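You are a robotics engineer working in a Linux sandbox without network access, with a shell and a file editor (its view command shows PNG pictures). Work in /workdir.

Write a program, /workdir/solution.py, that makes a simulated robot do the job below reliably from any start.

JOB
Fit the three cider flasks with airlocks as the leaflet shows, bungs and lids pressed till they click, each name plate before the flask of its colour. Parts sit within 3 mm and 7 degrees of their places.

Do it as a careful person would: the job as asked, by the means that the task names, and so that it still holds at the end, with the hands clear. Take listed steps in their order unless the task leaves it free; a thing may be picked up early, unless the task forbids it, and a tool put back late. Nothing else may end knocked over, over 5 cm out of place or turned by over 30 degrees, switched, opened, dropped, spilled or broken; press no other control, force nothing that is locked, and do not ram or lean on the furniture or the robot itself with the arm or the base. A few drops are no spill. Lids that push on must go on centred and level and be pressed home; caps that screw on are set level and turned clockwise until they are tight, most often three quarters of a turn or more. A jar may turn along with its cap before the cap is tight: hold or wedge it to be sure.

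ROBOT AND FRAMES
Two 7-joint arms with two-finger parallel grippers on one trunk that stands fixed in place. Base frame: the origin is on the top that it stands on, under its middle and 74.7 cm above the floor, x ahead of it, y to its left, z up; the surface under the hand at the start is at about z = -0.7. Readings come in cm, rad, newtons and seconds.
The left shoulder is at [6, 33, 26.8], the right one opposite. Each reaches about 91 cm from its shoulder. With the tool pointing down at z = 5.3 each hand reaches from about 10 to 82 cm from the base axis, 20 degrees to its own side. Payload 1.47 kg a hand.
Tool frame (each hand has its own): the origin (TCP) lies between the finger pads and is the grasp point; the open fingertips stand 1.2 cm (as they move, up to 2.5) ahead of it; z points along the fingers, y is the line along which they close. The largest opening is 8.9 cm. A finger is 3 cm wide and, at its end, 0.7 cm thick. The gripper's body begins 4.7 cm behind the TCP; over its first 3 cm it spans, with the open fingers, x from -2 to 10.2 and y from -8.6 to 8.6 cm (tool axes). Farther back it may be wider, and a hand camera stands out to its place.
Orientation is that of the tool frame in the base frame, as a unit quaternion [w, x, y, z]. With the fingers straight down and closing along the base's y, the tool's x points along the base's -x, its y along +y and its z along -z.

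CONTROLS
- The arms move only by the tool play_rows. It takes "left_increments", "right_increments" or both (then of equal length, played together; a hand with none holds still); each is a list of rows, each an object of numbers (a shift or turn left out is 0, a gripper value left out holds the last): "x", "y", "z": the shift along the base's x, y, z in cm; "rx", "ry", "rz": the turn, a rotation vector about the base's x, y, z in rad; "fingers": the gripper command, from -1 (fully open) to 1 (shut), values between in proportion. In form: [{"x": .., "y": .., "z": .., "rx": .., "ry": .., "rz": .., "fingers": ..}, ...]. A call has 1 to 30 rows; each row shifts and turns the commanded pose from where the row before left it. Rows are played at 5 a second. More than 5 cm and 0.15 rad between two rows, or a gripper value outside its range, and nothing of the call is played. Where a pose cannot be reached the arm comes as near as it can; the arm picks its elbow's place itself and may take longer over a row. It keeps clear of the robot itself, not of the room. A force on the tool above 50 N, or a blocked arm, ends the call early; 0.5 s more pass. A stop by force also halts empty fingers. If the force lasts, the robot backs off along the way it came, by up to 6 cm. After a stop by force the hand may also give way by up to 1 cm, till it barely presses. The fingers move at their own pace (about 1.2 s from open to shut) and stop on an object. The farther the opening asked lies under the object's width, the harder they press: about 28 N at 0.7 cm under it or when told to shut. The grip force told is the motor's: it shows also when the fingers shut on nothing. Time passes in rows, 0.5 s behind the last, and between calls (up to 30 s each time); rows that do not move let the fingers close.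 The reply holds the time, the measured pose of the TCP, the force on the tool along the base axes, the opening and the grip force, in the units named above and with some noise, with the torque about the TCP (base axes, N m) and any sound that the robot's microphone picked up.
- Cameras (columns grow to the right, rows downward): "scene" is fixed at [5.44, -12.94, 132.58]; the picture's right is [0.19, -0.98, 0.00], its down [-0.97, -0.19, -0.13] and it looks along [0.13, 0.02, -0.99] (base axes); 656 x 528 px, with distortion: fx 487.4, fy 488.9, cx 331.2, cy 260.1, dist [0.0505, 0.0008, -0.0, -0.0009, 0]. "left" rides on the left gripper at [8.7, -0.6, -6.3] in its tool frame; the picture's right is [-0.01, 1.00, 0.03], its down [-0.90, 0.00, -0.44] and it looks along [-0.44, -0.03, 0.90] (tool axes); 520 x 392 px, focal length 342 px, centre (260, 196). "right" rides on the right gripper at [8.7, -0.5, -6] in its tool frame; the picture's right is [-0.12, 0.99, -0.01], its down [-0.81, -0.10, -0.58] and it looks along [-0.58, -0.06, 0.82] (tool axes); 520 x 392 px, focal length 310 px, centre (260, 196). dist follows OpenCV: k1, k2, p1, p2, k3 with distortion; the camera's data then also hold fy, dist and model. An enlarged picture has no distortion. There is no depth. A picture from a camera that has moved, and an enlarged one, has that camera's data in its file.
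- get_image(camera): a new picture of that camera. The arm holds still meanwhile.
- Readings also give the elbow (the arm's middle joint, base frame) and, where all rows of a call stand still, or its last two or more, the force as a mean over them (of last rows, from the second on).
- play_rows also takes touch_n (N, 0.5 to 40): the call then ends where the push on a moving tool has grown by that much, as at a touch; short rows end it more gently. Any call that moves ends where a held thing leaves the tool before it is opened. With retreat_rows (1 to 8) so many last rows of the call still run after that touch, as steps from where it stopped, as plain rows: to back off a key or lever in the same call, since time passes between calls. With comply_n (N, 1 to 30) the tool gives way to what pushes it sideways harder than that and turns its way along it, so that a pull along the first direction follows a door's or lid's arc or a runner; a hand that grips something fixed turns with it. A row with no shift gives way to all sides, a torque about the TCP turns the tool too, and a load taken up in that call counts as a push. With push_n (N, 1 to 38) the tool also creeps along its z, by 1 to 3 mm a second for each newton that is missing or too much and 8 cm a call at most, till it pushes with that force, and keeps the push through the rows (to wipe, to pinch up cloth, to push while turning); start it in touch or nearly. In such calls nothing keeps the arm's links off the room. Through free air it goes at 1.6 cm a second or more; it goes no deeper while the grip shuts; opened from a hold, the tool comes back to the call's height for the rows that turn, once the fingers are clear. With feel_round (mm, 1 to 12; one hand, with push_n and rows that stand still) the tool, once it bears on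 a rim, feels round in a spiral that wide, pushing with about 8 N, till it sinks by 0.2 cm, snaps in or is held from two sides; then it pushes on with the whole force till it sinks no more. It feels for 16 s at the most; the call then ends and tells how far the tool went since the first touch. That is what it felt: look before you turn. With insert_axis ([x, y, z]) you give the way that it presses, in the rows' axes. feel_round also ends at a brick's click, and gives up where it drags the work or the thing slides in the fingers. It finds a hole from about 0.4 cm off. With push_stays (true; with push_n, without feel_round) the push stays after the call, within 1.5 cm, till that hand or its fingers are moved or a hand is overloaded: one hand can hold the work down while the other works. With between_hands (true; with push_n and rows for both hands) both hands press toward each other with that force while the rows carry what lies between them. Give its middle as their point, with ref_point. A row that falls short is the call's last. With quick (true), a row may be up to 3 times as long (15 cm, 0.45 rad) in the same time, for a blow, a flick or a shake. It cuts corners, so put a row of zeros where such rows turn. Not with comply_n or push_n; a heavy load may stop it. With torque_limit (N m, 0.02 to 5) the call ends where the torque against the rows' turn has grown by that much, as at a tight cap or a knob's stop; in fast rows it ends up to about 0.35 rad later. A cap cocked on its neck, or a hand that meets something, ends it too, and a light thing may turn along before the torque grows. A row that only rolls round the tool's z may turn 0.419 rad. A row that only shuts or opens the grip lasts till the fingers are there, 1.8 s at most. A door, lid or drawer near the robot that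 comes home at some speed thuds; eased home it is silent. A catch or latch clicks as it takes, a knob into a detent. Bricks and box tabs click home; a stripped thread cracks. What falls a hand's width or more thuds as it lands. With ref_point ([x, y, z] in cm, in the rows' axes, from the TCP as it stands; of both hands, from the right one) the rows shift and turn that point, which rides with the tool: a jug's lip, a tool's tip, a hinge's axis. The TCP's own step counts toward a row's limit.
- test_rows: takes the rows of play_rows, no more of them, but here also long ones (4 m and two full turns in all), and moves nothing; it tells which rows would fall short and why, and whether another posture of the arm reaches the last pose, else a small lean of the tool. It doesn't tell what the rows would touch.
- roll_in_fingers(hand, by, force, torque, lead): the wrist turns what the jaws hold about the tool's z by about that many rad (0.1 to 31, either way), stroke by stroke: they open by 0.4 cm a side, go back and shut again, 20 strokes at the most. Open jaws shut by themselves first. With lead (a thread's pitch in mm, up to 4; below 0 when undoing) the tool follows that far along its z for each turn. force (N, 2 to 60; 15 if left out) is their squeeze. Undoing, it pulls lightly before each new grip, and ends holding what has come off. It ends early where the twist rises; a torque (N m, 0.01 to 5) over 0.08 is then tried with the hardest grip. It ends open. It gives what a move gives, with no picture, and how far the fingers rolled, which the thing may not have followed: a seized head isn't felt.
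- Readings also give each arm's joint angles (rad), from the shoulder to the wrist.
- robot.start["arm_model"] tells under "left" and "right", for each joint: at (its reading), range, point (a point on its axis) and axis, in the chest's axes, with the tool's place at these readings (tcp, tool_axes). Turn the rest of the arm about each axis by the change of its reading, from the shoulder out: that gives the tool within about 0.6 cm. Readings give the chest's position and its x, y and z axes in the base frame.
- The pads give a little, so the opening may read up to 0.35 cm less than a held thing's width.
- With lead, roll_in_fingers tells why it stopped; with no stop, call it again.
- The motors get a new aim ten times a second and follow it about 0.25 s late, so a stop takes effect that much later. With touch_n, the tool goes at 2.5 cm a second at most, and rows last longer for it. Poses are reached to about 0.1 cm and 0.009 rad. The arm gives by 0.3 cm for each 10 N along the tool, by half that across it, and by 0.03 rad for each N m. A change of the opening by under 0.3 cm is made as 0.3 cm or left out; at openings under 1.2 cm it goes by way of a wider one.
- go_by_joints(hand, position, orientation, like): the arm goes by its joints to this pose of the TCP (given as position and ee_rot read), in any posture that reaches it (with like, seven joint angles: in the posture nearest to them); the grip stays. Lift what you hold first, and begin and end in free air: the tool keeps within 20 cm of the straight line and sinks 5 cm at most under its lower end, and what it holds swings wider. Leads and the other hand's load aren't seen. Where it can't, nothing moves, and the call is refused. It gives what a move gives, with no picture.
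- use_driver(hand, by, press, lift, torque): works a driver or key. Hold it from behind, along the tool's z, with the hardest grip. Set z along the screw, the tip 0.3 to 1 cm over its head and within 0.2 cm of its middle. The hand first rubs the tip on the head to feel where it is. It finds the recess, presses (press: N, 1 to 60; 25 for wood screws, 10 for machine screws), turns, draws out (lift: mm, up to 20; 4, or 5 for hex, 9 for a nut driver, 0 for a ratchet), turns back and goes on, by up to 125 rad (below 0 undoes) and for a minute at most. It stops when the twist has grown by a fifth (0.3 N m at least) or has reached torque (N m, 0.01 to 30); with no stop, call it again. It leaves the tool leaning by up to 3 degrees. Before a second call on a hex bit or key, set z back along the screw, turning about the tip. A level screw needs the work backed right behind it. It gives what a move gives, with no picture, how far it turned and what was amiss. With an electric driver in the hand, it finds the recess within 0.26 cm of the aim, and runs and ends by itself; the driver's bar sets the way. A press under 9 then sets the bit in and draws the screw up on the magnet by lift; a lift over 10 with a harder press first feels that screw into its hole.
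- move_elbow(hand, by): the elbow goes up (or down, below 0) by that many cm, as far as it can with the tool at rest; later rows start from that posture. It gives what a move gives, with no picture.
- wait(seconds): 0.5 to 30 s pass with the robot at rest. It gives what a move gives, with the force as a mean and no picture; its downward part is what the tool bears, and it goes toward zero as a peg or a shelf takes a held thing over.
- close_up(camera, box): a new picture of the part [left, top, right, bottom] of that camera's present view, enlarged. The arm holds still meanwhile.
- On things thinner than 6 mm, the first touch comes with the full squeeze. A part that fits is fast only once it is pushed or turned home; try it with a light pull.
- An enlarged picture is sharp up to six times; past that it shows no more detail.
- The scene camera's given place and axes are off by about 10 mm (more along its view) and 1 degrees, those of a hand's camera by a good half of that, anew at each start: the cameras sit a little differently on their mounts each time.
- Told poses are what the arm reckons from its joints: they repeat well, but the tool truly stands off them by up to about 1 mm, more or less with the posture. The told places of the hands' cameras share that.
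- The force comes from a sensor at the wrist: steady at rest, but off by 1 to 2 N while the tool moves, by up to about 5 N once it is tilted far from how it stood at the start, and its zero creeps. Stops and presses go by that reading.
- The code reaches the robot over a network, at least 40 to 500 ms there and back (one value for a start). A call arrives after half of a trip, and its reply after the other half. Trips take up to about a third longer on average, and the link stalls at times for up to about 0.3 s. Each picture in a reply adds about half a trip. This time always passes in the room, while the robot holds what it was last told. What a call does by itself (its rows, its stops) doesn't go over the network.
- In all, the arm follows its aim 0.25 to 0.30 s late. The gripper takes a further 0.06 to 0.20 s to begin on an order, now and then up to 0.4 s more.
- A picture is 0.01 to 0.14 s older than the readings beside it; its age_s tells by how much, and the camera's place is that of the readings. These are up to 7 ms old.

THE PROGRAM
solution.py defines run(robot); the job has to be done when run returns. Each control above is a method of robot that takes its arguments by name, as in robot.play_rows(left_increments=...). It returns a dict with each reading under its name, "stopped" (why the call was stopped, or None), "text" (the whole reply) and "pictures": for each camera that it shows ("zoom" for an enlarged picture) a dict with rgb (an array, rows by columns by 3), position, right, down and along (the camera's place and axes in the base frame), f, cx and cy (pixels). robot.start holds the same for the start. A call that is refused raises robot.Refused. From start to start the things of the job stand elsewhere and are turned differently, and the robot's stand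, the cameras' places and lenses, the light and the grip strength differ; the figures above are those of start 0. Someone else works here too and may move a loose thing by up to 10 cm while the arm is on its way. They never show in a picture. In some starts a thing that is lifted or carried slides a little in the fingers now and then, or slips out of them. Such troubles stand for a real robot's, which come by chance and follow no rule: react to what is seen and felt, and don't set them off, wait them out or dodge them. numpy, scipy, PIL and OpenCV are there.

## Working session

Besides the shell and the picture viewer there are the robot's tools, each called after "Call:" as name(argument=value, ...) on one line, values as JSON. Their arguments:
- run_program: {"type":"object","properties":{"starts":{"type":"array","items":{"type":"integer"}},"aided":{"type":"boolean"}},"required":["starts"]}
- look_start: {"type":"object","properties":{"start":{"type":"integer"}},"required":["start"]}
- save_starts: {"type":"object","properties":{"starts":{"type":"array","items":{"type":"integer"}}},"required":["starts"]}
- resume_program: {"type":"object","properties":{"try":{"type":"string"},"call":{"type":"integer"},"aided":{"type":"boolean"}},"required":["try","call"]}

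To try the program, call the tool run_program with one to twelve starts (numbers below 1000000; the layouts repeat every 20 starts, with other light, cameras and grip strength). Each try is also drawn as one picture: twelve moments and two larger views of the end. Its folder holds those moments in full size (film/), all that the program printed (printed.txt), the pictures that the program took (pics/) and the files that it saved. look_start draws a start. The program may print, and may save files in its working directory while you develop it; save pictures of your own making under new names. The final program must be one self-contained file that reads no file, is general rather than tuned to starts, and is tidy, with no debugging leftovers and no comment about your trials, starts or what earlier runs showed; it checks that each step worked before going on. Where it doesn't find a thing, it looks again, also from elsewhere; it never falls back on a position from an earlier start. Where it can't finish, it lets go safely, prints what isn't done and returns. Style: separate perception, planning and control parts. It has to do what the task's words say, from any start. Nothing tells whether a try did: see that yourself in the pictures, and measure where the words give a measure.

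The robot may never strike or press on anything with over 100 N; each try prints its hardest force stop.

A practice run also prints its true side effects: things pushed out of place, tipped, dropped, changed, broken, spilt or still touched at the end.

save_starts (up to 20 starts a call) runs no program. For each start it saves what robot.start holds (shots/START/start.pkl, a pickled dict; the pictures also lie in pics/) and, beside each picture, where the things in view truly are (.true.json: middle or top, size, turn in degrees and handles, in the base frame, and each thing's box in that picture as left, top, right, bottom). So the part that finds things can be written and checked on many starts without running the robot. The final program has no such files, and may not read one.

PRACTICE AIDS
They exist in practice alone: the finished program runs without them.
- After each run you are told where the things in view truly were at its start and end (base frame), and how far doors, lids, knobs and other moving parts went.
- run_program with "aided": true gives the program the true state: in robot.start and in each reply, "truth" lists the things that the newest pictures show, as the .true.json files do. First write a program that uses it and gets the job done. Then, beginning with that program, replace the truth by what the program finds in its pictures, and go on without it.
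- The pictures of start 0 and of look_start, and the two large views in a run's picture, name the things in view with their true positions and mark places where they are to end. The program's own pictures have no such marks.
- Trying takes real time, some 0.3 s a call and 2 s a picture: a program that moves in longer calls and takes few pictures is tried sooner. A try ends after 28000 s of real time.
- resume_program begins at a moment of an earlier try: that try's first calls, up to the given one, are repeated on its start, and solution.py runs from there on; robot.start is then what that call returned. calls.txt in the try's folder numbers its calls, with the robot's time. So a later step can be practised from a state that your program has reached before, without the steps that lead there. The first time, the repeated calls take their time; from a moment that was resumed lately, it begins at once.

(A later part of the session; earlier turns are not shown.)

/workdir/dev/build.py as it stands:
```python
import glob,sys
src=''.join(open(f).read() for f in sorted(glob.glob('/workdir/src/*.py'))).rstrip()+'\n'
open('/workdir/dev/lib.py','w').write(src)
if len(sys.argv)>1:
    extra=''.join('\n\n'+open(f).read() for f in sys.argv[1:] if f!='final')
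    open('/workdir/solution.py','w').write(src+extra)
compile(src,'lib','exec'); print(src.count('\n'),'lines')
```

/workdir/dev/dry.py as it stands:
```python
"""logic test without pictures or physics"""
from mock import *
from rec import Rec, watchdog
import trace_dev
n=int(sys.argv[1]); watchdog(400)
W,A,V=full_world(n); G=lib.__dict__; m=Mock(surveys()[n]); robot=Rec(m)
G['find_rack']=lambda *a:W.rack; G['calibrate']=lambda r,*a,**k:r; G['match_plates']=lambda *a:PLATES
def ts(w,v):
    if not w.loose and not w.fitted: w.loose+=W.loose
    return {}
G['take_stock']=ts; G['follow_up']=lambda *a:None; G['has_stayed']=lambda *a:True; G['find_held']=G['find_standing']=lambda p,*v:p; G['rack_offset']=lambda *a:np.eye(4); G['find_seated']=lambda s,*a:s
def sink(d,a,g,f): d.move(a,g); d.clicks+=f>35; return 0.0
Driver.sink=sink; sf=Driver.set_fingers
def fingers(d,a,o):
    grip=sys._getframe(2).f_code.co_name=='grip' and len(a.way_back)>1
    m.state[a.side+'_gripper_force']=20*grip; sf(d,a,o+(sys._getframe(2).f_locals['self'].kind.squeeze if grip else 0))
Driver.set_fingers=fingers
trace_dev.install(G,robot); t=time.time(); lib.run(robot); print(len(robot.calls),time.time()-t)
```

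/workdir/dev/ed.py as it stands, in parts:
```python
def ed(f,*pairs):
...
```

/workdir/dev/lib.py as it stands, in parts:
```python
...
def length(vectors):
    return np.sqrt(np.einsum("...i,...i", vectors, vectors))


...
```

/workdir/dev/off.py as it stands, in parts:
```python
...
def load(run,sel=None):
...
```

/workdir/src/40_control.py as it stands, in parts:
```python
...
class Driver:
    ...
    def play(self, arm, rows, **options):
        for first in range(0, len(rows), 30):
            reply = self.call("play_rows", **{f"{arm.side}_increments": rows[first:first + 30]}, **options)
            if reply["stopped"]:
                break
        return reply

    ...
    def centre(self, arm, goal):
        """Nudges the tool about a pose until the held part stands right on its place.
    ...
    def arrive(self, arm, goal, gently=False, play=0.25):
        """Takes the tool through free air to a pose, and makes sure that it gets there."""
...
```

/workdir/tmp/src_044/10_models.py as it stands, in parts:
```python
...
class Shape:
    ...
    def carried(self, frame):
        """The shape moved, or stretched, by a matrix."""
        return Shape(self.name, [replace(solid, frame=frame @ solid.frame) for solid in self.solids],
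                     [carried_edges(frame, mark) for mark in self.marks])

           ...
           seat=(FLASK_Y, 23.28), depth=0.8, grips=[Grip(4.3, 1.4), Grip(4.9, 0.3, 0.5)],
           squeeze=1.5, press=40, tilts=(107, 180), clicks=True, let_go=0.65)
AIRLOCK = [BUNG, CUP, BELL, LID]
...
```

```bash
cd /workdir; sed -n 1,300p src/40_control.py
```

```text
# ======================================================================================
# Control: the arms and their cameras
# ======================================================================================

TOUCH = 4.0  # the least force that is told from the sensor's noise
LEAST_STIFFNESS = 10.0  # of an outstretched arm, in N for each cm


class Setback(Exception):
    """A step did not work out; what comes next depends on what is then seen."""


class Refusal(Setback):
    """The robot has not begun a move."""


class Driver:
    """Moves one arm at a time, and keeps the other one out of its way."""

    def __init__(self, robot, world):
        self.robot, self.world = robot, world
        self.arms = [Arm(side, robot.start) for side in ("left", "right")]
        self.clicks = 0

    def other(self, arm):
        return self.arms[arm is self.arms[0]]

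    def space(self, arm, opening, **details):
        return working_space(self.world, self.arms, arm, opening, **details)

    def call(self, control, **arguments):
        """Runs a control that moves, and takes in its readings."""
        try:
            reply = getattr(self.robot, control)(**arguments)
        except self.robot.Refused as refusal:
            raise Refusal(f"{control} was refused: {refusal}") from refusal
        self.clicks += any(sound in str(reply.get("heard")) for sound in ("snap", "click"))
        for arm in self.arms:
            arm.read(reply)
        for arm in self.arms:
            if arm.load and not arm.is_gripping:  # the grip also slackens for a moment when a part slides
                arm.read(self.robot.wait(seconds=1.0))
            if arm.load and not arm.is_gripping:
                lost, arm.load = replace(arm.load, pose=arm.tool @ arm.load.pose), None
                self.world.lose(lost)
                raise Setback(f"the {lost.shape.name} has left the fingers")
        return reply

    def look(self, arm):
        picture = self.robot.get_image(camera=arm.side)["pictures"][arm.side]
        other = self.other(arm)
        return View(picture, arm, np.vstack([MAST, arm.link_spheres(arm.posture), other.spheres(other.posture)]))

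    def play(self, arm, rows, **options):
        for first in range(0, len(rows), 30):
            reply = self.call("play_rows", **{f"{arm.side}_increments": rows[first:first + 30]}, **options)
            if reply["stopped"]:
                break
        return reply

    def set_fingers(self, arm, opening):
        self.play(arm, [{"fingers": float(np.clip(1 - 2 * opening / FULL_OPENING, -1, 1))}] * 2)

    def move(self, arm, goal, stride=3.0, **options):
        """Takes the tool straight to a pose. Returns whether nothing stopped it."""
        poses = [arm.tool, *straight_line(arm.tool, goal, stride)]
        steps = [np.concatenate(difference(*pair)).tolist() for pair in itertools.pairwise(poses)]
        rows = [dict(zip(("x", "y", "z", "rx", "ry", "rz"), step)) for step in steps]
        return not self.play(arm, rows, **options)["stopped"]

    def ease(self, arm, goal):
        """The same slowly, and no farther than to a touch."""
        return self.move(arm, goal, 0.4, touch_n=TOUCH)

    def centre(self, arm, goal):
        """Nudges the tool about a pose until the held part stands right on its place.

        The joints take their aims in steps, so that each move ends a little off, and each in another way.
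        """
        nudges = np.zeros((20, 3))
        for count in range(len(nudges)):
            error = carried(goal, arm.load.middle) - carried(arm.tool, arm.load.middle)
            is_there = length(error[:2]) < 0.025 + 0.003 * count and abs(error[2]) < 0.1
            is_held_up = length(nudges.sum(axis=0)) > 0.35
            if is_there or is_held_up:
                break
            nudges[count] = 0.5 * error + 0.04 * (-1) ** (count // 2) * Z
            self.play(arm, [dict(zip("xyz", nudges[count].tolist()))])

    def arrive(self, arm, goal, gently=False, play=0.25):
        """Takes the tool through free air to a pose, and makes sure that it gets there."""
        for _ in range(3):
            unhindered = self.move(arm, goal, 0.5, touch_n=TOUCH) if gently else self.move(arm, goal)
            shift, turn = difference(arm.tool, goal)
            if length(shift) < play and length(turn) < 0.12 * play:
                return
            if not unhindered:
                break
        raise Setback(f"the {arm.side} hand is held up {length(shift):.1f} cm from its aim")

    def reach(self, arm, goal, gently=False):
        """The same on the way down to a part or a place, noting the way back."""
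        arm.way_back.append(arm.tool)
        self.arrive(arm, goal, gently)

    def back_out(self, arm, keep=0):
        """Retraces the way by which the hand has come down, but for its first so many legs."""
        for goal in arm.way_back[keep:][::-1]:
            self.arrive(arm, goal, play=0.8)
            arm.way_back.pop()

    def sink(self, arm, goal, force):
        """Goes straight down past the level of a pose until a force is met. Returns how far above it the tool ends.

        If the force is not met, what the arm has not followed of the move is taken back.
        """
        aim = at_level(arm.tool, goal[2, 3] - 0.4 - force / LEAST_STIFFNESS)
        if self.move(arm, aim, 0.25, touch_n=force):
            self.play(arm, [{"z": (arm.tool[2, 3] - aim[2, 3]).item() / 3}] * 3)
        return arm.tool[2, 3] - goal[2, 3]

    def swing(self, arm, posture):
        arm.trail.append(arm.posture)
        tool = arm.tool_at(posture)
        x, y, z, w = Rotation.from_matrix(tool[:3, :3]).as_quat().tolist()
        reply = self.call("go_by_joints", hand=arm.side, position=tool[:3, 3].tolist(),
                          orientation=[w, x, y, z], like=posture.tolist())
        if reply["stopped"]:
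            raise Setback(reply["stopped"])

    def travel(self, arm, posture):
        """Takes an arm to a posture by its joints, at cruise level."""
        self.back_out(arm)
        other = self.other(arm)
        space = Space(self.world, arm, other.spheres(other.posture), arm.opening, arm.load)
        for choice in range(3):
            for route in itertools.islice(space.routes(arm.posture, posture, arm.trail), choice, choice + 1):
                with suppress(Refusal):
                    for stop in route:
                        self.swing(arm, stop)
                    return
        arm.shunned.append(posture)
        raise Setback(f"the {arm.side} arm has no free way")

    def park(self, arm):
        if arm.way_back or np.abs(arm.posture - arm.parking).max() > 0.3:
            self.travel(arm, arm.parking)

    def withdraw(self):
        for arm in self.arms:
            with suppress(Setback):
                self.park(arm)

    def bring(self, arm, posture):
        self.park(self.other(arm))
        self.travel(arm, posture)

    def enter(self, visit):
        self.bring(visit.arm, visit.entry_posture)
        self.reach(visit.arm, visit.look)


# ======================================================================================
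# Control: looking round
# ======================================================================================

# Whence the rack is looked at: the bearing in its frame, the angle from the vertical, and the picture's top.
RACK_SIGHTS = np.radians([(0, 35, 90), (90, 40, 90), (180, 35, 90), (-90, 15, 0)])
MOST_LOOKS = 16  # in one search


class Scout:
    """Takes the pictures from which the world is known."""

    def __init__(self, driver):
        self.driver, self.world, self.arms = driver, driver.world, driver.arms
        self.losses_searched = 0

    def viewpoints(self, arms, *view):
        """Arms and postures for a view. Those come last that take the arm a long way round from its parking."""
        remote = []
        for arm in arms:
            space = self.driver.space(arm, arm.opening)
            for posture in space.viewpoints(*view)[:9:8]:
                if space.is_roundabout(arm.parking, posture):
                    remote.append((arm, posture))
                else:
                    yield arm, posture
        yield from remote

    def look_at(self, target, direction, distance, upward=np.zeros(3), arms=None):
        """A list with a view of a target by the handiest arm; it is empty if no arm can take one."""
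        arms = arms or sorted(self.arms, key=lambda arm: abs(length((target - arm.shoulder)[:2]) - 35))
        for arm, posture in self.viewpoints(arms, target, direction, distance, upward):
            with suppress(Setback):
                self.driver.bring(arm, posture)
                return [self.driver.look(arm)]
        return []

    def locate_rack(self):
        """Looks out from high up until the rack is found. Returns the views."""
        headings, views = {arm: min(arm.heading, 25) for arm in self.arms}, []
        for turn, pitch in ((0, -12), (35, -12), (0, -30), (0, 10), (70, -12)):
            for arm in sorted(self.arms, key=lambda arm: -arm.tool[2, 3]):
                with suppress(Setback):
                    self.driver.bring(arm, lookout(arm, headings[arm] + turn, pitch))
                    arm.parking = arm.parking if turn else arm.posture
                    views.append(self.driver.look(arm))
            self.world.rack = views and find_rack(views, self.arms, self.world.fixtures)
            if self.world.rack:
                return views
        raise Setback("the rack is not to be seen")

    def study_rack(self, views, swerve):
        """Adds views from all round the rack, and calibrates the cameras on it."""
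        rack = self.world.rack
        for arm in sorted(self.arms, key=lambda arm: -length(arm.shoulder - rack.middle)):
            for bearing, slant, top in RACK_SIGHTS:
                direction = np.cos(slant) * Z + np.sin(slant) * level_direction(bearing + swerve)
                direction, upward = np.array([direction, level_direction(top)]) @ rack.pose[:3, :3].T
                views += self.look_at(rack.middle, direction, 46, upward, [arm])
        self.world.rack = calibrate(rack, views, self.world.screens())

    def feel_bench(self, views):
        """Finds the height of the bench by touch, and makes the cameras agree with it."""
        driver, world, opening, height = self.driver, self.world, 2.0, 1.2
        for visit in itertools.islice(bench_visits(world, self.arms, opening, height), 3):
            with suppress(Setback):
                driver.set_fingers(visit.arm, opening)
                driver.enter(visit)
                driver.reach(visit.arm, visit.goal, gently=True)
                error = driver.sink(visit.arm, shifted(-height * Z) @ visit.goal, 1.5 * TOUCH)
                driver.back_out(visit.arm)
                if abs(error) < 0.7:
                    for thing in [world.rack, *world.loose]:
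                        thing.pose = shifted(error * Z) @ thing.pose
                    world.rack = calibrate(world.rack, views, world.screens(), rise=0.0)
                    for part in world.parts(*KINDS):
                        part.scale = world.rack.scale
                    return

    def survey(self):
        """Finds the rack and all that lies about. Returns the kind of name plate for each flask."""
        world = self.world
        world.fixtures = [Thing(ARM_FOOT, shifted(arm.shoulder * (1, 1, 0))) for arm in self.arms]
        world.fixtures.append(Thing(MAST_FOOT, np.eye(4)))
        views = self.locate_rack()
        world.fixtures.append(Thing(WALL, world.rack.pose))
        for arm in self.arms:
            arm.parking = parking(world, arm)
        for swerve in (0.0, 0.6, -0.6):
            self.study_rack(views, swerve)
            if plates := match_plates(views, world):
                self.search(list(views), FURNITURE)
                self.feel_bench(views)
                return plates
        raise Setback("the colours of the flasks can't be told apart")

    def search(self, views, furniture=()):
        """Looks over the bench until all parts, and any furniture asked for, are found or no place is left.

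        It begins with two looks at each place where something has lately gone missing.
        """
        def looks_at(place, radius=6):
            return sum(length(place - spot) < radius for spot in tried)

        world, tried = self.world, []
        losses, self.losses_searched = world.losses[self.losses_searched:], len(world.losses)
        for count in range(MOST_LOOKS + 1):
            targets = [loss for loss in losses if looks_at(loss, 12) < 2]
            if not targets or count == MOST_LOOKS:
                doubtful = take_stock(world, views) if views else []
                world.admit([thing for thing in doubtful if thing.shape in KINDS and looks_at(thing.middle) > 2])
                wants_parts = any(map(world.missing, KINDS))
                unsure = [thing.middle for thing in doubtful
                          if world.missing(thing.shape) and looks_at(thing.middle) <= 2 * (thing.shape in KINDS)]
                unseen = least_seen(views, world, 2.5 if wants_parts else 1.0, tried, losses)
                targets = unsure + unseen if count % 3 < 2 else unseen + unsure
                if count == MOST_LOOKS or not (targets and any(map(world.missing, [*KINDS, *furniture]))):
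                    break
            tried.append(targets[0])
            away = unit((targets[0] - world.rack.middle) * (1, 1, 0))
            views += self.look_at(targets[0], Z + 0.2 * away + 0.3 * level_direction(2.4 * count), 46)
        world.admit(doubtful)
        self.driver.withdraw()


# ======================================================================================
# Control: moving the parts
# ======================================================================================

SEATING_PLAY = 0.35  # how far above its place a part may seem to stop and still be in it
SEEN_PLAY = 0.5  # and how far from it it may seem to the camera
CENTRE_PLAYS = (0.18, 0.25)  # the same for a part that nothing centres: at first, and once it has been set anew
SEEN_TILT = 0.12
HELD_PRESS = 28.0  # with more than this, a part slides in the fingers
BEFORE_SLOT = 0.8  # how far in front of its slot a plate is stood to be gripped anew


class Fitter:
```

```bash
cd /workdir; sed -n 300,595p src/40_control.py
```

```text
class Fitter:
    """Carries out one transfer."""

    def __init__(self, driver, transfer):
        self.driver, self.world, self.transfer = driver, driver.world, transfer
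        self.arm, self.kind, self.width = transfer.pick.arm, transfer.part.shape, transfer.grasp.width
        self.origin = transfer.pick

    def part_at(self, visit):
        """The part as it stands when the hand is at the goal of a visit."""
        return replace(self.transfer.part, pose=visit.goal @ inverse(self.transfer.grasp.pose))

    def has_room(self, visit, play):
        space = self.driver.space(self.arm, (self.width, self.width + play), ignore=[self.transfer.part])
        return space.hand_room(np.array([visit.above, visit.goal])).min() > -HAND_MARGIN

    def look_at_part(self, expected):
        """Returns the part's pose as it is seen now, provided that it is near the expected one."""
        part = self.transfer.part
        follow_up(self.world, self.driver.look(self.arm), part)
        seen = replace(part, pose=nearest_spin(part, expected))
        is_gone = part not in self.world.loose or length(seen.corners - expected.corners).max() > 1.2
        if is_gone or seen.pose[:3, 2] @ expected.pose[:3, 2] < 0.97:
            raise Setback(f"the {self.kind.name} does not lie as it was seen")
        return seen.pose

    def take(self):
        """Comes down on the part, with a last look just before the fingers pass it, and grips it."""
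        driver, arm, part = self.driver, self.arm, self.transfer.part
        driver.back_out(arm)
        driver.set_fingers(arm, self.width + PICK_PLAY)
        driver.enter(self.origin)
        planned = self.part_at(self.origin)
        pose = self.look_at_part(planned)
        self.origin = self.origin.moved(pose @ inverse(planned.pose))
        if not self.has_room(self.origin, PICK_PLAY):
            raise Setback(f"the fingers have no room beside the {self.kind.name}")
        poses = np.array(straight_line(self.origin.look, self.origin.above, 0.5))
        driver.reach(arm, poses[part.distance(carried(poses, fingertip(arm.opening) * Z)) > 0.8][-1], gently=True)
        if not has_stayed(part, driver.look(arm), self.world):
            self.world.lose(part)
            raise Setback(f"the {self.kind.name} has been moved")
        driver.arrive(arm, self.origin.above, gently=True)
        driver.reach(arm, self.origin.goal, gently=True)
        self.world.loose.remove(part)
        self.grip(replace(part, pose=pose))

    def grip(self, part):
        """Closes the fingers on a part, which centres it between them."""
        driver, arm = self.driver, self.arm
        driver.set_fingers(arm, self.width - self.kind.squeeze)
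        if not (arm.is_gripping and -0.8 < arm.opening - self.width < 0.45):
            self.world.lose(part)
            driver.set_fingers(arm, self.width + PICK_PLAY)
            raise Setback(f"the fingers have not closed on the {self.kind.name}")
        in_hand = inverse(arm.tool) @ part.pose
        arm.load = replace(part, pose=shifted(-replace(part, pose=in_hand).middle * Y) @ in_hand)

    def corrected(self, planned, view, held, at_rack):
        """A visit, corrected by where a view shows the held part and, if it goes there, the rack."""
        self.arm.load = replace(held, pose=inverse(view.tool) @ held.pose)
        offset = rack_offset(view, self.world, held) if at_rack else np.eye(4)
        goal = offset @ self.part_at(planned).pose @ inverse(self.arm.load.pose)
        visit = planned.moved(goal @ inverse(planned.goal))
        visit.above = shifted(planned.above[:3, 3] - planned.goal[:3, 3]) @ goal
        if at_rack and not self.has_room(visit, PLACE_PLAY):
            raise Setback(f"the {self.kind.name} sits too far askew in the fingers")
        return visit

    def line_up(self, planned, at_rack):
        """Brings the held part over its place, as the camera sees both. Returns the corrected visit."""
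        driver, arm = self.driver, self.arm
        driver.reach(arm, planned.above, gently=not at_rack)
        for _ in range(3):
            view = driver.look(arm)
            held = find_held(replace(arm.load, pose=view.tool @ arm.load.pose), view)
            visit = self.corrected(planned, view, held, at_rack)
            shift, turn = difference(arm.tool, visit.above)
            driver.move(arm, visit.above, 1.0)
            if length(shift) < 0.4 and length(turn) < 0.05:
                break
        return visit

    def square_up(self, planned):
        """Stands a plate that is held by its faces on the board and grips it anew. Returns the corrected visit.

        The camera sees it edge-on, and can't tell how it has swung on the way.
        """
        driver, arm, seat = self.driver, self.arm, self.transfer.seat
        stand = planned.moved(shifted(self.kind.depth * seat.scale * Z - BEFORE_SLOT * seat.pose[:3, 1]))
        driver.reach(arm, stand.above)
        arm.way_back.append(arm.tool)
        driver.sink(arm, stand.goal, TOUCH)
        self.let_go()
        driver.move(arm, stand.goal, 1.0)
        self.grip(self.part_at(stand))
        view = driver.look(arm)
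        return self.corrected(planned, view, find_standing(self.part_at(stand), view, self.world), at_rack=True)

    def let_go(self):
        self.arm.load = None
        self.driver.set_fingers(self.arm, max(self.width, self.arm.opening) + PLACE_PLAY)

    def set_down(self, planned):
        """Rests the part on the bench, or in the place from which it was taken."""
        driver, arm = self.driver, self.arm
        driver.enter(planned)
        visit = self.line_up(planned, at_rack=False)
        arm.way_back.append(arm.tool)
        for _ in range(3):
            if driver.sink(arm, visit.goal, TOUCH) < SEATING_PLAY:
                break
        self.let_go()
        self.world.loose.append(self.part_at(planned))

    def lower(self, goal):
        """Lowers the held part, harder if it catches on a rim. Returns how far above its place it stops."""
        driver, arm = self.driver, self.arm
        driver.ease(arm, shifted((self.kind.depth + 0.4) * Z) @ goal)
        height = driver.sink(arm, goal, TOUCH)
        return height if height < SEATING_PLAY else driver.sink(arm, goal, 2 * TOUCH)

    def insert(self, planned):
        """Puts the held part into its place, feeling round for it if need be. Returns whether it is in."""
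        driver, arm, kind = self.driver, self.arm, self.kind
        goal = self.line_up(planned, at_rack=True).goal
        arm.way_back.append(arm.tool)
        if kind.let_go:
            if is_clear := driver.ease(arm, goal):
                driver.centre(arm, goal)
            return is_clear
        height = self.lower(goal)
        if not SEATING_PLAY < height < kind.depth + SEATING_PLAY:
            return height < SEATING_PLAY
        driver.play(arm, [{}] * 10, push_n=min(kind.press + 2, HELD_PRESS), feel_round=5, insert_axis=[0, 0, -1])
        return arm.tool[2, 3] - goal[2, 3] < max(SEATING_PLAY, 0.4 * kind.depth)

    def insert_edge_on(self, planned):
        """The same for a plate that is held by its faces, which is tried at several places over its slot.

        If it stops half way in, it has swung in the fingers.
        """
        driver, arm, seat = self.driver, self.arm, self.transfer.seat
        visit, depth = self.square_up(planned), self.kind.depth * seat.scale
        for shift in ((0, 0), (0.3, 0), (-0.3, 0), (0, 0.2), (0, -0.2), (0.6, 0), (-0.6, 0)):
            goal = shifted(seat.pose[:3, :2] @ shift) @ visit.goal
            over = shifted((depth + 0.7) * Z) @ goal
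            driver.move(arm, at_level(arm.tool, over[2, 3]))
            arm.way_back[-1] = shifted(Z) @ over
            driver.move(arm, over, 0.5)
            height = self.lower(goal)
            if height < depth - 0.25:
                break
        return height < SEATING_PLAY

    def press_home(self):
        """Presses on the part's closed top with the fingertips."""
        driver, arm, part = self.driver, self.arm, self.transfer.seat
        opening, tool = 1.5, arm.tool
        corner = -PAD_WIDTH / 2 * np.clip(tool[2, 0] / 0.2, -1, 1)
        tip = carried(tool, (corner, 0, fingertip(opening)))
        tip[2] = Thing(finger_shape(opening), tool).corners[:, 2].min()
        touching = shifted(part.to_world(self.kind.height * Z) - tip) @ tool
        driver.arrive(arm, at_level(tool, touching[2, 3] + 1.2))
        arm.way_back[2:] = [arm.tool]
        driver.set_fingers(arm, opening)
        if arm.is_gripping:
            self.let_go()
            raise Setback(f"the {self.kind.name} stands too high to be pressed")
        driver.arrive(arm, shifted(1.2 * Z) @ touching)
        arm.way_back.append(arm.tool)
        driver.sink(arm, touching, self.kind.press)

    def check_seated(self):
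        """Looks whether the part is in its seat; if not, it counts as loose or lost again."""
        seat = self.transfer.seat
        self.driver.back_out(self.arm, keep=1)
        found = find_seated(seat, self.driver.look(self.arm), self.world)
        if not found:
            self.world.lose(seat)
            raise Setback(f"the {self.kind.name} is not where it was left")
        is_set_anew = bool(length(self.transfer.part.middle - seat.middle) < 1)
        is_off = length(found.middle - seat.middle) > (SEEN_PLAY if self.kind.press else CENTRE_PLAYS[is_set_anew])
        if self.kind.clicks or is_off or found.pose[2, 2] < np.cos(SEEN_TILT):
            self.world.loose.append(found)
            raise Setback(f"the {self.kind.name} is not home")

    def seat(self):
        """Puts the part into its seat, and makes sure that it is home: by its click if it has one."""
        def has_clicked():
            return self.kind.clicks and driver.clicks > clicks

        driver, arm, place = self.driver, self.arm, self.transfer.place
        driver.enter(place)
        clicks = driver.clicks
        insert = self.insert_edge_on if self.width < EDGE_ON_WIDTH else self.insert
        for _ in range(3):
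            driver.back_out(arm, keep=1)
            if insert(place) or has_clicked():
                break
        else:
            raise Setback(f"the {self.kind.name} does not go into its place")
        if not (self.kind.let_go or has_clicked()):
            driver.sink(arm, arm.tool, min(self.kind.press, HELD_PRESS))
        self.let_go()
        if self.kind.clicks and not has_clicked():
            with suppress(Setback):
                self.press_home()
        if not has_clicked():
            self.check_seated()


# ======================================================================================
# Control: the job
# ======================================================================================

FLASK_ORDER = (1, 0, 2)  # the middle flask is the hardest to get at once the others are fitted
ATTEMPTS = 6


class Job:
    """Works through the leaflet's steps."""

    def __init__(self, robot):
        self.world = World()
        self.driver = Driver(robot, self.world)
        self.scout = Scout(self.driver)

    def attempt(self, kind, flask):
        """Makes one transfer towards filling a seat. Returns False if there is none to be made."""
        world, driver = self.world, self.driver
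        if len(world.losses) > self.scout.losses_searched or not world.parts(kind):
            self.scout.search([])
        transfer = next_transfer(world, driver.arms, world.seat(kind, flask))
        if not transfer:
            for part in world.parts(kind):  # they may have been mistaken, and are looked for anew
                world.lose(part)
            return False
        fitter = Fitter(driver, transfer)
        try:
            fitter.take()
            if transfer.seat:
                fitter.seat()
                world.fitted[kind, flask] = transfer.seat
                fitter.arm.shunned.clear()
            else:
                fitter.set_down(transfer.place)
            driver.back_out(fitter.arm)
        except Setback as setback:
            print(f"Setback: {setback}.")
            fitter.arm.shunned.append(fitter.arm.posture)
            self.recover(fitter)
        return True

    def recover(self, fitter):
        """Puts back what is still held, and lifts the hand clear."""
        for _ in range(3):
            with suppress(Setback):
                if fitter.arm.load:
                    fitter.set_down(fitter.origin)
                self.driver.back_out(fitter.arm)
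                return
        raise Setback(f"the {fitter.arm.side} hand can't be got clear")

    def fill(self, kind, flask):
        for _ in range(ATTEMPTS):
            if (kind, flask) in self.world.fitted or not self.attempt(kind, flask):
                break

    def work(self):
        """Goes round the flasks twice in each step, as a seat may be easier to fill once other parts are gone."""
        plates = self.scout.survey()
        for flask in 2 * FLASK_ORDER:
            self.fill(plates[flask], flask)
        for step, kind in enumerate(AIRLOCK):
            for flask in 2 * FLASK_ORDER:
                if step == 0 or (AIRLOCK[step - 1], flask) in self.world.fitted:
                    self.fill(kind, flask)

    def report(self):
        undone = []
        for flask, where in enumerate(("left", "middle", "right")):
            for name, kinds in [("name plate", PLATES)] + [(kind.name, [kind]) for kind in AIRLOCK]:
                if not any((kind, flask) in self.world.fitted for kind in kinds):
                    undone.append(f"the {name} of the {where} flask")
        print("Not done: " + ", ".join(undone) + "." if undone else "All three flasks are fitted.")


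def run(robot):
    job = Job(robot)
    try:
        job.work()
    except Setback as setback:
        print(f"Giving up: {setback}.")
    job.driver.withdraw()
    job.report()
```

```bash
cd /workdir/dev; python - <<'EOF'
from ed import ed
ed('40_control.py', ('    def centre(self, arm, goal):', '    def arrive('), '''    def centre(self, arm, goal):
        """Nudges the tool about a pose until the held part stands right on its place, and stays there.

        The joints take their aims in steps, so that each move ends a little off, and each in another way.
        """
        nudges, was_there = np.zeros((24, 3)), False
        for count in range(len(nudges)):
            error = carried(goal, arm.load.middle) - carried(arm.tool, arm.load.middle)
            is_there = length(error[:2]) < 0.025 + 0.0025 * count and abs(error[2]) < 0.1
            is_held_up = length(nudges.sum(axis=0)) > 0.35
            if (is_there and was_there) or is_held_up:
                break
            was_there = is_there
            nudges[count] = 0.0 if is_there else 0.5 * error + 0.04 * (-1) ** (count // 2) * Z
            self.play(arm, [dict(zip("xyz", nudges[count].tolist()))])

''')
ed('10_models.py', 'clicks=True, let_go=0.65)', 'clicks=True, let_go=0.7)')
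EOF
cd ..; grep -n "def centre" -A24 src/40_control.py; cat dev/ed.py; cat dev/x_dev.py
```

```text
75:    def centre(self, arm, goal):
76-        """Nudges the tool about a pose until the held part stands right on its place, and stays there.
77-
78-        The joints take their aims in steps, so that each move ends a little off, and each in another way.
79-        """
80-        nudges, was_there = np.zeros((24, 3)), False
81-        for count in range(len(nudges)):
82-            error = carried(goal, arm.load.middle) - carried(arm.tool, arm.load.middle)
83-            is_there = length(error[:2]) < 0.025 + 0.0025 * count and abs(error[2]) < 0.1
84-            is_held_up = length(nudges.sum(axis=0)) > 0.35
85-            if (is_there and was_there) or is_held_up:
86-                break
87-            was_there = is_there
88-            nudges[count] = 0.0 if is_there else 0.5 * error + 0.04 * (-1) ** (count // 2) * Z
89-            self.play(arm, [dict(zip("xyz", nudges[count].tolist()))])
90-
91-    def arrive(self, arm, goal, gently=False, play=0.25):
92-        """Takes the tool through free air to a pose, and makes sure that it gets there."""
93-        for _ in range(3):
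94-            unhindered = self.move(arm, goal, 0.5, touch_n=TOUCH) if gently else self.move(arm, goal)
95-            shift, turn = difference(arm.tool, goal)
96-            if length(shift) < play and length(turn) < 0.12 * play:
97-                return
98-            if not unhindered:
99-                break
def ed(f,*pairs):
    f='/workdir/src/'+f if '/' not in f else f; s=open(f).read()
    for a,b in zip(pairs[::2],pairs[1::2]):
        if isinstance(a,tuple):
            i=s.index(a[0]); j=s.index(a[1],i+1) if a[1] else len(s); s=s[:i]+b+s[j:]
        else:
            assert s.count(a)==1,(s.count(a),a); s=s.replace(a,b)
    open(f,'w').write(s)
_run = run
def run(robot):
    import sys; sys.path.insert(0,'/workdir/dev')
    from rec import Rec, watchdog
    import trace_dev
    watchdog(2700); robot=Rec(robot); trace_dev.install(globals(),robot)
    try: _run(robot)
    finally: robot.save()
```

```bash
cd /workdir; python dev/build.py dev/x_dev.py; cd tmp; timeout 500 python ../dev/dry.py 1 2>&1 | tail -8
```

```text
2521 lines
 432    0 centre [-0.  0.  0.] 
 432    0 insert True clicks 5 
 433    0 set_fingers 4.68 -> 4.68 0 
 435    0 set_fingers 1.50 -> 1.50 0 
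 437    0 sink 40 -> 0.00 side [-0.02  0.01] clicks 6 
 437    0 press_home None clicks 6 
All three flasks are fitted.
443 14.907833576202393
```

Call:
run_program(starts=[81,92,96,97], aided=true)

```text
start 81: the program ran to its end; ended at 819 s after 511 calls; force stops 0; side effects: none; picture: runs/046_start81/film.png
truly, at the start (base frame, cm): airlock cup middle [55.7, 42.5, 2.8], turned -101.0 degrees; airlock bell middle [72.9, 31.8, 0.9], turned 159.0 degrees; red name plate middle [26.1, 6.6, 1.9], turned -155.0 degrees; airlock cup middle [92.1, 47.8, 2.8], turned 39.0 degrees; airlock bell middle [65.8, 58.3, 0.9], turned 160.0 degrees; yellow name plate middle [13.1, 0.5, 1.9], turned -155.0 degrees; airlock cup middle [86.6, 63.5, 2.8], turned -115.0 degrees; airlock bell middle [75.7, 16.0, 0.9], turned 0.0 degrees; green name plate middle [19.6, 3.5, 1.9], turned 25.0 degrees; rubber bung middle [21.0, 18.9, 0.6], turned -36.0 degrees; airlock lid middle [63.1, 9.6, 0.4], turned 86.0 degrees; airlock lid middle [9.9, -12.1, 0.4], turned -27.0 degrees; rubber bung middle [82.5, 24.9, 0.6], turned -158.0 degrees; airlock lid middle [46.4, -3.4, 0.4], turned 74.0 degrees; slotted block middle [19.6, 3.5, 0.0], turned -155.0 degrees
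truly, at the end (base frame, cm): airlock cup middle [36.8, 16.5, 18.2], turned 164.0 degrees; red name plate middle [52.1, 36.1, 1.8], turned 30.0 degrees; airlock cup middle [56.7, 28.4, 18.2], turned -76.0 degrees; yellow name plate middle [42.1, 30.2, 1.8], turned 31.0 degrees; airlock cup middle [46.8, 22.4, 18.2], turned 92.0 degrees; airlock bell middle [36.9, 16.4, 20.4], turned -15.0 degrees; green name plate middle [32.2, 24.4, 1.8], turned 31.0 degrees; rubber bung middle [56.7, 28.3, 15.6], turned 17.0 degrees; airlock lid middle [46.8, 22.4, 21.8], turned 86.0 degrees; rubber bung middle [36.8, 16.6, 15.6], turned 25.0 degrees; airlock lid middle [36.8, 16.5, 21.8], turned 37.0 degrees; rubber bung middle [46.7, 22.4, 15.6], turned -172.0 degrees; airlock lid middle [56.7, 28.4, 21.8], turned 99.0 degrees
670 insert True clicks 3 
 414  672 set_fingers 4.79 -> 4.76 0.0 
 416  674 set_fingers 1.50 -> 1.48 0.0 
  # heard 418 snap
 418  679 sink 40 -> -0.03 side [ 0.11 -0.05] clicks 4 
 418  679 press_home None clicks 4 
 422  682 next_transfer ======== left lid@[46.56 -3.25  0.54]/0 w4.0 tilt 0->0 seat True 
 423  684 set_fingers 5.26 -> 5.29 0.1 
 426  688 follow_up lid@[46.54 -3.31  0.54]/0 err[0.14 0.09 0.14]/0 share 1.00 like 0.44 losses 1 
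 428  693 has_stayed True 
 431  697 set_fingers 2.46 -> 3.95 27.9 
  # stop 434 stopped in row 7 (left hand): the held thing left the tool; the commanded pose is now the measured one
  # heard 434 thud
Setback: the lid has left the fingers.
  # joints off 439 right [-0.09 -0.04  0.55  1.76  0.    1.17  0.64] [ 0.09 -0.04  0.38  1.76 -0.01  1.17  0.65] None
 440  710 look_at [46.6  -3.36  1.39] [('right', array([ 60.08, -12.06,  45.53]))] 
 442  712 look_at [46.6  -3.36  1.39] [('right', array([37.18, -3.36, 47.46]))] 
 442  712 take_stock views 2 missing [] doubt [lid@[63.16 26.07  1.52]/107] (4s)
 443  719 next_transfer ======== left lid@[50.19 -6.11  0.54]/0 w4.0 tilt 0->0 seat True 
 444  722 set_fingers 5.26 -> 5.29 0.1 
 448  730 follow_up lid@[50.28 -6.    0.54]/0 err[-0.02  0.    0.14]/0 share 1.00 like 0.45 losses 2 
 450  734 has_stayed True 
 453  738 set_fingers 2.46 -> 4.03 28.5 
 460  748 find_held moved [-0.01 -0.1  -0.02] 0.0deg err[0.   0.06 0.17]/0 
 460  748 rack_offset [-0.13  0.15  0.  ] 
 472  759 centre [-0.04  0.    0.02] 
 472  759 insert True clicks 4 
 473  761 set_fingers 4.73 -> 4.73 0.1 
 475  763 set_fingers 1.50 -> 1.51 0.1 
  # heard 477 snap
 477  768 sink 40 -> -0.00 side [ 0.09 -0.25] clicks 5 
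 477  768 press_home None clicks 5 
 481  772 next_transfer ======== left lid@[ 10.02 -12.18   0.54]/0 w4.0 tilt 0->0 seat True 
 482  774 set_fingers 5.26 -> 5.32 0.0 
 485  780 follow_up lid@[  9.96 -12.11   0.54]/0 err[ 0.06 -0.01  0.14]/0 share 1.00 like 0.48 losses 2 
 487  785 has_stayed True 
 490  789 set_fingers 2.46 -> 4.03 27.7 
 497  799 find_held moved [ 0.05 -0.1   0.01] 0.1deg err[0.02 0.08 0.1 ]/0 
 497  799 rack_offset [-0.13  0.05  0.  ] 
 500  803 centre [ 0.02 -0.01  0.  ] 
 500  803 insert True clicks 5 
 501  804 set_fingers 4.73 -> 4.73 0.0 
 503  807 set_fingers 1.50 -> 1.51 0.0 
  # heard 505 snap
 505  811 sink 40 -> -0.06 side [ 0.08 -0.08] clicks 6 
 505  811 press_home None clicks 6 
All three flasks are fitted.
  # calls 511 pics 74 sim 819 robot wall 658 own 118

start 92: the program ran to its end; ended at 817 s after 482 calls; force stops 0; side effects: none; picture: runs/046_start92/film.png
truly, at the start (base frame, cm): airlock cup middle [41.4, -7.6, 3.3], turned 140.0 degrees; airlock bell middle [25.7, 24.8, 1.3], turned 147.0 degrees; red name plate middle [28.7, -59.4, 2.4], turned 147.0 degrees; airlock cup middle [49.8, -7.6, 3.3], turned 55.0 degrees; airlock bell middle [12.3, 2.2, 1.3], turned 76.0 degrees; yellow name plate middle [22.5, -55.4, 2.4], turned -33.0 degrees; airlock cup middle [32.6, 17.1, 3.3], turned -34.0 degrees; airlock bell middle [46.3, -37.0, 1.3], turned -133.0 degrees; rubber bung middle [55.2, -8.4, 1.0], turned -17.0 degrees; airlock lid middle [45.8, 11.1, 0.8], turned 86.0 degrees; rubber bung middle [62.4, -30.6, 1.0], turned 47.0 degrees; airlock lid middle [46.1, -52.9, 0.8], turned 116.0 degrees; rubber bung middle [38.2, 10.5, 1.0], turned -127.0 degrees; airlock lid middle [42.1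, -70.8, 0.8], turned 10.0 degrees; airlock rest middle [25.2, 7.8, 0.9], turned -62.0 degrees; leaflet middle [59.6, 20.5, 12.5], turned -79.0 degrees
truly, at the end (base frame, cm): airlock cup middle [30.8, -13.1, 19.0], turned 122.0 degrees; red name plate middle [21.7, -15.2, 2.3], turned 102.0 degrees; airlock cup middle [35.9, -36.3, 19.0], turned 23.0 degrees; airlock bell middle [30.9, -13.1, 21.3], turned 28.0 degrees; yellow name plate middle [24.2, -26.6, 2.3], turned 103.0 degrees; airlock cup middle [33.4, -24.7, 19.0], turned -82.0 degrees; green name plate middle [26.8, -38.2, 2.3], turned -78.0 degrees; rubber bung middle [30.8, -13.1, 16.4], turned -34.0 degrees; airlock lid middle [33.4, -24.7, 22.8], turned 51.0 degrees; rubber bung middle [35.9, -36.3, 16.4], turned 44.0 degrees; airlock lid middle [30.8, -13.1, 22.8], turned -168.0 degrees; rubber bung middle [33.3, -24.7, 16.4], turned -161.0 degrees; airlock lid middle [35.9, -36.3, 22.8], turned 57.0 degrees
 [ 0.05 -0.11  0.  ] 
 384  674 centre [-0.    0.    0.04] 
 384  674 insert True clicks 3 
 385  675 set_fingers 3.02 -> 3.04 0.1 
 388  677 rack_offset [ 0.04 -0.08  0.  ] 
 388  677 find_seated [-0.03  0.06 -0.  ]/0 err[-0.09  0.24 -0.04]/0 
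 389  678 next_transfer ======== right lid@[45.68 11.2   0.83]/0 w4.0 tilt 0->0 seat True 
 390  681 set_fingers 5.35 -> 5.33 0.2 
 393  686 follow_up lid@[45.81 11.13  0.83]/0 err[0.01 0.03 0.03]/0 share 1.00 like 0.50 losses 0 
 395  691 has_stayed True 
 398  696 set_fingers 2.55 -> 4.15 27.7 
 405  705 find_held moved [-0.03 -0.05  0.16] 0.1deg err[-0.01  0.02 -0.14]/0 
 405  705 rack_offset [-0.   -0.03  0.  ] 
 408  709 centre [-0.    0.01  0.08] 
 408  709 insert True clicks 3 
 409  711 set_fingers 4.85 -> 4.84 0.0 
 411  714 set_fingers 1.50 -> 1.55 0.0 
  # heard 413 snap
 413  718 sink 40 -> 0.04 side [0.1  0.01] clicks 4 
 413  718 press_home None clicks 4 
 417  722 next_transfer ======== right lid@[ 46.07 -52.88   0.83]/0 w4.0 tilt 0->0 seat True 
 418  724 set_fingers 5.35 -> 5.33 0.0 
 421  728 follow_up lid@[ 46.08 -52.84   0.83]/0 err[-0.02  0.06  0.03]/0 share 1.00 like 0.49 losses 0 
 423  733 has_stayed True 
 426  738 set_fingers 2.55 -> 3.97 28.2 
 433  747 find_held moved [ 0.04 -0.05  0.17] 0.0deg err[-0.08 -0.03 -0.2 ]/0 
 433  747 rack_offset [-0.05  0.06 -0.  ] 
 437  752 centre [-0.02 -0.02  0.08] 
 437  752 insert True clicks 4 
 438  754 set_fingers 4.75 -> 4.77 0.2 
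 440  756 set_fingers 1.50 -> 1.49 0.1 
  # heard 442 snap
 442  761 sink 40 -> 0.02 side [ 0.02 -0.02] clicks 5 
 442  761 press_home None clicks 5 
 446  766 next_transfer ======== right lid@[ 42.01 -70.95   0.83]/0 w4.0 tilt 0->0 seat True 
 447  768 set_fingers 5.35 -> 5.36 0.1 
 450  773 follow_up lid@[ 42.08 -70.78   0.83]/0 err[-0.02  0.02  0.03]/0 share 1.00 like 0.51 losses 0 
 452  777 has_stayed True 
 455  782 set_fingers 2.55 -> 3.91 28.1 
 462  791 find_held moved [ 0.   -0.05  0.18] 0.1deg err[-0.04  0.03 -0.19]/1 
 462  791 rack_offset [ 0.05 -0.12  0.  ] 
 464  792 find_held moved [-0.01 -0.    0.  ] 0.1deg err[ 0.    0.08 -0.14]/0 
 464  792 rack_offset [ 0.02 -0.12  0.  ] 
 472  801 centre [0.01 0.   0.06] 
 472  801 insert True clicks 5 
 473  803 set_fingers 4.75 -> 4.77 0.0 
 475  805 set_fingers 1.50 -> 1.55 0.0 
  # heard 477 snap
 477  810 sink 40 -> 0.13 side [0.15 0.07] clicks 6 
 477  810 press_home None clicks 6 
All three flasks are fitted.
  # calls 482 pics 66 sim 817 robot wall 655 own 112

start 96: the program ran to its end; ended at 880 s after 533 calls; force stops 0; side effects: none; picture: runs/046_start96/film.png
truly, at the start (base frame, cm): airlock cup middle [32.1, -15.1, 3.2], turned -67.0 degrees; airlock bell middle [36.4, -70.9, 1.1], turned -3.0 degrees; red name plate middle [8.8, -77.1, 2.2], turned 82.0 degrees; airlock cup middle [28.3, -1.9, 3.2], turned 169.0 degrees; airlock bell middle [13.1, 4.3, 1.1], turned 96.0 degrees; yellow name plate middle [10.5, -61.5, 2.2], turned 84.0 degrees; airlock cup middle [6.7, 9.2, 3.2], turned -170.0 degrees; airlock bell middle [32.3, -5.4, 1.1], turned -132.0 degrees; green name plate middle [9.7, -69.3, 2.2], turned 84.0 degrees; rubber bung middle [3.8, -60.2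, 0.8], turned -51.0 degrees; airlock lid middle [42.1, 5.2, 0.5], turned -54.0 degrees; rubber bung middle [36.3, -0.5, 0.8], turned -143.0 degrees; airlock lid middle [38.4, -36.8, 0.5], turned -177.0 degrees; rubber bung middle [17.6, -63.7, 0.8], turned -102.0 degrees; airlock lid middle [31.2, -52.9, 0.5], turned -134.0 degrees; leaflet middle [58.2, -7.5, 12.4], turned -95.0 degrees
truly, at the end (base frame, cm): airlock cup middle [18.4, -46.6, 19.8], turned -150.0 degrees; red name plate middle [13.6, -20.1, 2.1], turned -101.0 degrees; airlock cup middle [23.2, -22.0, 19.8], turned -140.0 degrees; yellow name plate middle [10.6, -61.6, 2.2], turned 84.0 degrees; airlock cup middle [20.9, -34.3, 19.8], turned 104.0 degrees; green name plate middle [8.8, -44.6, 2.1], turned 79.0 degrees; rubber bung middle [23.2, -22.0, 17.0], turned 88.0 degrees; airlock lid middle [20.9, -34.3, 23.8], turned -112.0 degrees; rubber bung middle [20.8, -34.3, 17.0], turned 168.0 degrees; airlock lid middle [23.2, -22.0, 23.8], turned 171.0 degrees; rubber bung middle [18.4, -46.6, 17.0], turned -96.0 degrees; airlock lid middle [18.4, -46.6, 23.8], turned -130.0 degrees
7 rack_offset [-0.1  -0.11  0.  ] 
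 425  727 find_seated [0.   0.05 0.  ]/0 err[0.01 0.04 0.08]/0 
 426  728 next_transfer ======== right lid@[42.09  5.09  0.6 ]/0 w4.3 tilt 15->15 seat True (3s)
 427  732 set_fingers 5.59 -> 5.64 0.1 
 430  738 follow_up lid@[42.22  5.15  0.6 ]/0 err[ 0.12 -0.05  0.1 ]/0 share 1.00 like 0.58 losses 5 
 432  742 has_stayed True 
 435  745 set_fingers 2.79 -> 4.17 27.3 
 442  754 find_held moved [-0.02  0.12  0.04] 0.1deg err[-0.09 -0.1  -0.04]/1 
 442  754 rack_offset [ 0.02 -0.13  0.  ] 
 451  762 centre [-0.03  0.01  0.04] 
 451  762 insert True clicks 3 
 452  763 set_fingers 4.99 -> 5.04 0.1 
 454  766 set_fingers 1.50 -> 1.44 0.1 
  # heard 456 snap
 456  770 sink 40 -> -0.13 side [0.1  0.05] clicks 4 
 456  770 press_home None clicks 4 
 460  774 next_transfer ======== left lid@[ 38.35 -36.92   0.6 ]/0 w4.3 tilt 15->15 seat True 
 461  777 set_fingers 5.59 -> 5.64 0.1 
 466  788 follow_up lid@[ 38.39 -36.86   0.6 ]/0 err[-0.01 -0.06  0.1 ]/0 share 1.00 like 0.46 losses 5 
 468  792 has_stayed True 
 471  796 set_fingers 2.79 -> 4.20 27.4 
  # joints off 475 left [ 1.32  0.06 -0.05  1.66 -0.01  1.16  0.03] [ 1.18  0.06  0.1   1.66 -0.02  1.17  0.04] None
 478  806 find_held moved [-0.01 -0.03  0.09] 0.1deg err[ 0.01 -0.02  0.04]/0 
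 478  806 rack_offset [0.06 0.02 0.  ] 
 493  819 centre [-0.04  0.02 -0.03] 
 493  819 insert True clicks 4 
 494  820 set_fingers 4.99 -> 5.01 0.2 
 496  823 set_fingers 1.50 -> 1.47 0.1 
  # heard 498 snap
 498  828 sink 40 -> -0.04 side [ 0.12 -0.39] clicks 5 
 498  828 press_home None clicks 5 
 502  832 next_transfer ======== right lid@[ 31.17 -52.9    0.6 ]/0 w4.3 tilt 15->15 seat True 
 503  836 set_fingers 5.59 -> 5.64 0.0 
  # joints off 504 left [-0.13 -0.02  0.07  1.33 -0.01  1.61  0.02] [ 0.38 -0.02 -0.43  1.33 -0.02  1.61  0.03] None
 508  846 follow_up lid@[ 31.15 -52.95   0.6 ]/0 err[-0.05 -0.05  0.1 ]/0 share 1.00 like 0.50 losses 5 
 510  851 has_stayed True 
 513  855 set_fingers 2.79 -> 4.20 28.0 
 520  863 find_held moved [-0.    0.09  0.07] 0.1deg err[-0.08 -0.05  0.03]/0 
 520  863 rack_offset [-0.08 -0.15  0.  ] 
 523  866 centre [ 0.01  0.01 -0.05] 
 523  866 insert True clicks 5 
 524  868 set_fingers 4.99 -> 5.01 0.0 
 526  870 set_fingers 1.50 -> 1.47 0.0 
  # heard 528 snap
 528  874 sink 40 -> -0.11 side [ 0.15 -0.1 ] clicks 6 
 528  874 press_home None clicks 6 
Not done: the name plate of the middle flask.
  # calls 533 pics 81 sim 880 robot wall 696 own 177

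start 97: the program ran to its end; ended at 905 s after 537 calls; force stops 0; side effects: none; picture: runs/046_start97/film.png
truly, at the start (base frame, cm): airlock cup middle [9.9, -9.5, 2.9], turned -121.0 degrees; airlock bell middle [61.8, -26.9, 0.9], turned 48.0 degrees; red name plate middle [33.8, -59.5, 1.9], turned -86.0 degrees; airlock cup middle [11.9, 13.2, 2.9], turned 89.0 degrees; airlock bell middle [16.3, 6.8, 0.9], turned 24.0 degrees; yellow name plate middle [34.1, -67.1, 1.9], turned -88.0 degrees; airlock cup middle [17.5, -23.7, 2.9], turned 122.0 degrees; airlock bell middle [49.9, -26.9, 0.9], turned 129.0 degrees; green name plate middle [33.5, -51.9, 1.9], turned 92.0 degrees; rubber bung middle [40.4, 7.0, 0.6], turned 19.0 degrees; airlock lid middle [45.2, -3.2, 0.3], turned 54.0 degrees; rubber bung middle [49.9, -48.8, 0.6], turned -123.0 degrees; rubber bung middle [46.4, 17.1, 0.6], turned 149.0 degrees; airlock lid middle [62.1, -36.5, 0.3], turned 127.0 degrees; slotted block middle [33.8, -59.5, -0.1], turned -88.0 degrees; airlock rest middle [27.0, 12.6, 1.8], turned -83.0 degrees
truly, at the end (base frame, cm): airlock cup middle [32.5, -7.5, 19.2], turned -97.0 degrees; red name plate middle [23.0, -9.1, 1.8], turned -81.0 degrees; airlock cup middle [34.6, -19.5, 19.2], turned 38.0 degrees; airlock bell middle [34.6, -19.5, 21.5], turned -23.0 degrees; yellow name plate middle [25.1, -21.1, 1.8], turned 100.0 degrees; airlock cup middle [36.6, -31.6, 19.2], turned 55.0 degrees; green name plate middle [27.1, -33.3, 1.8], turned 100.0 degrees; rubber bung middle [32.5, -7.5, 16.4], turned -2.0 degrees; airlock lid middle [34.6, -19.5, 23.0], turned 40.0 degrees; rubber bung middle [36.6, -31.6, 16.4], turned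 -99.0 degrees; airlock lid middle [36.6, -31.6, 23.0], turned -52.0 degrees; rubber bung middle [34.5, -19.6, 16.4], turned 116.0 degrees; airlock lid middle [32.5, -7.5, 23.0], turned -177.0 degrees
s 1.71 -> 2.45 16.2 
 424  740 find_held moved [0.04 0.14 0.04] 0.1deg err[-0.04 -0.16  0.03]/1 
 424  740 rack_offset [ 0.01 -0.14  0.  ] 
 441  758 centre [-0.03  0.03  0.02] 
 441  758 insert True clicks 3 
 442  759 set_fingers 3.15 -> 3.16 0.0 
 445  761 rack_offset [-0.02 -0.13  0.  ] 
 445  761 find_seated [-0.06  0.06  0.  ]/0 err[-0.    0.    0.06]/0 
 446  762 next_transfer ======== left lid@[45.27 -3.14  0.41]/0 w4.2 tilt 0->0 seat True 
 447  764 set_fingers 5.49 -> 5.47 0.1 
 452  775 follow_up lid@[45.19 -3.16  0.41]/0 err[-0.01  0.04  0.11]/0 share 1.00 like 0.46 losses 1 
 454  780 has_stayed True 
 457  784 set_fingers 2.69 -> 3.94 27.7 
 464  794 find_held moved [ 0.14 -0.06  0.12] 0.1deg err[-0.06 -0.02  0.02]/0 
 464  794 rack_offset [0.07 0.01 0.  ] 
 467  798 centre [-0.01 -0.01 -0.02] 
 467  798 insert True clicks 3 
 468  800 set_fingers 4.89 -> 4.90 0.1 
 470  802 set_fingers 1.50 -> 1.50 0.1 
  # heard 472 snap
 472  808 sink 40 -> -0.06 side [-0.12 -0.09] clicks 4 
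 472  808 press_home None clicks 4 
 476  812 next_transfer ======== right lid@[ 62.14 -36.61   0.41]/0 w4.2 tilt 0->0 seat True 
 477  814 set_fingers 5.49 -> 5.44 0.1 
 482  823 follow_up lid@[ 62.17 -36.65   0.41]/0 err[ 0.07 -0.15  0.11]/0 share 1.00 like 0.56 losses 1 
 484  827 has_stayed True 
 487  831 set_fingers 2.69 -> 4.25 27.7 
 494  842 find_held moved [0.03 0.13 0.06] 0.1deg err[ 0.16 -0.    0.03]/1 
 494  842 rack_offset [ 0.15 -0.03  0.  ] 
 497  846 centre [-0.    0.03  0.04] 
 497  846 insert True clicks 4 
 498  847 set_fingers 4.95 -> 4.93 0.1 
 500  849 set_fingers 1.50 -> 1.53 0.1 
  # heard 502 snap
 502  854 sink 40 -> -0.04 side [0.1  0.09] clicks 5 
 502  854 press_home None clicks 5 
 506  858 next_transfer ======== right lid@[ 21.39 -44.9    0.41]/0 w4.2 tilt 15->15 seat True 
 507  862 set_fingers 5.49 -> 5.44 0.1 
 510  866 follow_up lid@[ 21.18 -44.85   0.41]/0 err[-0.02 -0.15  0.11]/0 share 1.00 like 0.56 losses 1 
 512  871 has_stayed True 
 515  875 set_fingers 2.69 -> 4.08 27.6 
 522  884 find_held moved [-0.07  0.13  0.14] 0.1deg err[ 0.01 -0.09  0.02]/0 
 522  884 rack_offset [ 0.02 -0.14  0.  ] 
 527  890 centre [-0.   -0.03  0.05] 
 527  890 insert True clicks 5 
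 528  891 set_fingers 4.89 -> 4.90 0.0 
 530  894 set_fingers 1.50 -> 1.50 0.1 
  # heard 532 snap
 532  898 sink 40 -> -0.07 side [0.17 0.11] clicks 6 
 532  898 press_home None clicks 6 
All three flasks are fitted.
  # calls 537 pics 75 sim 904 robot wall 710 own 125
```

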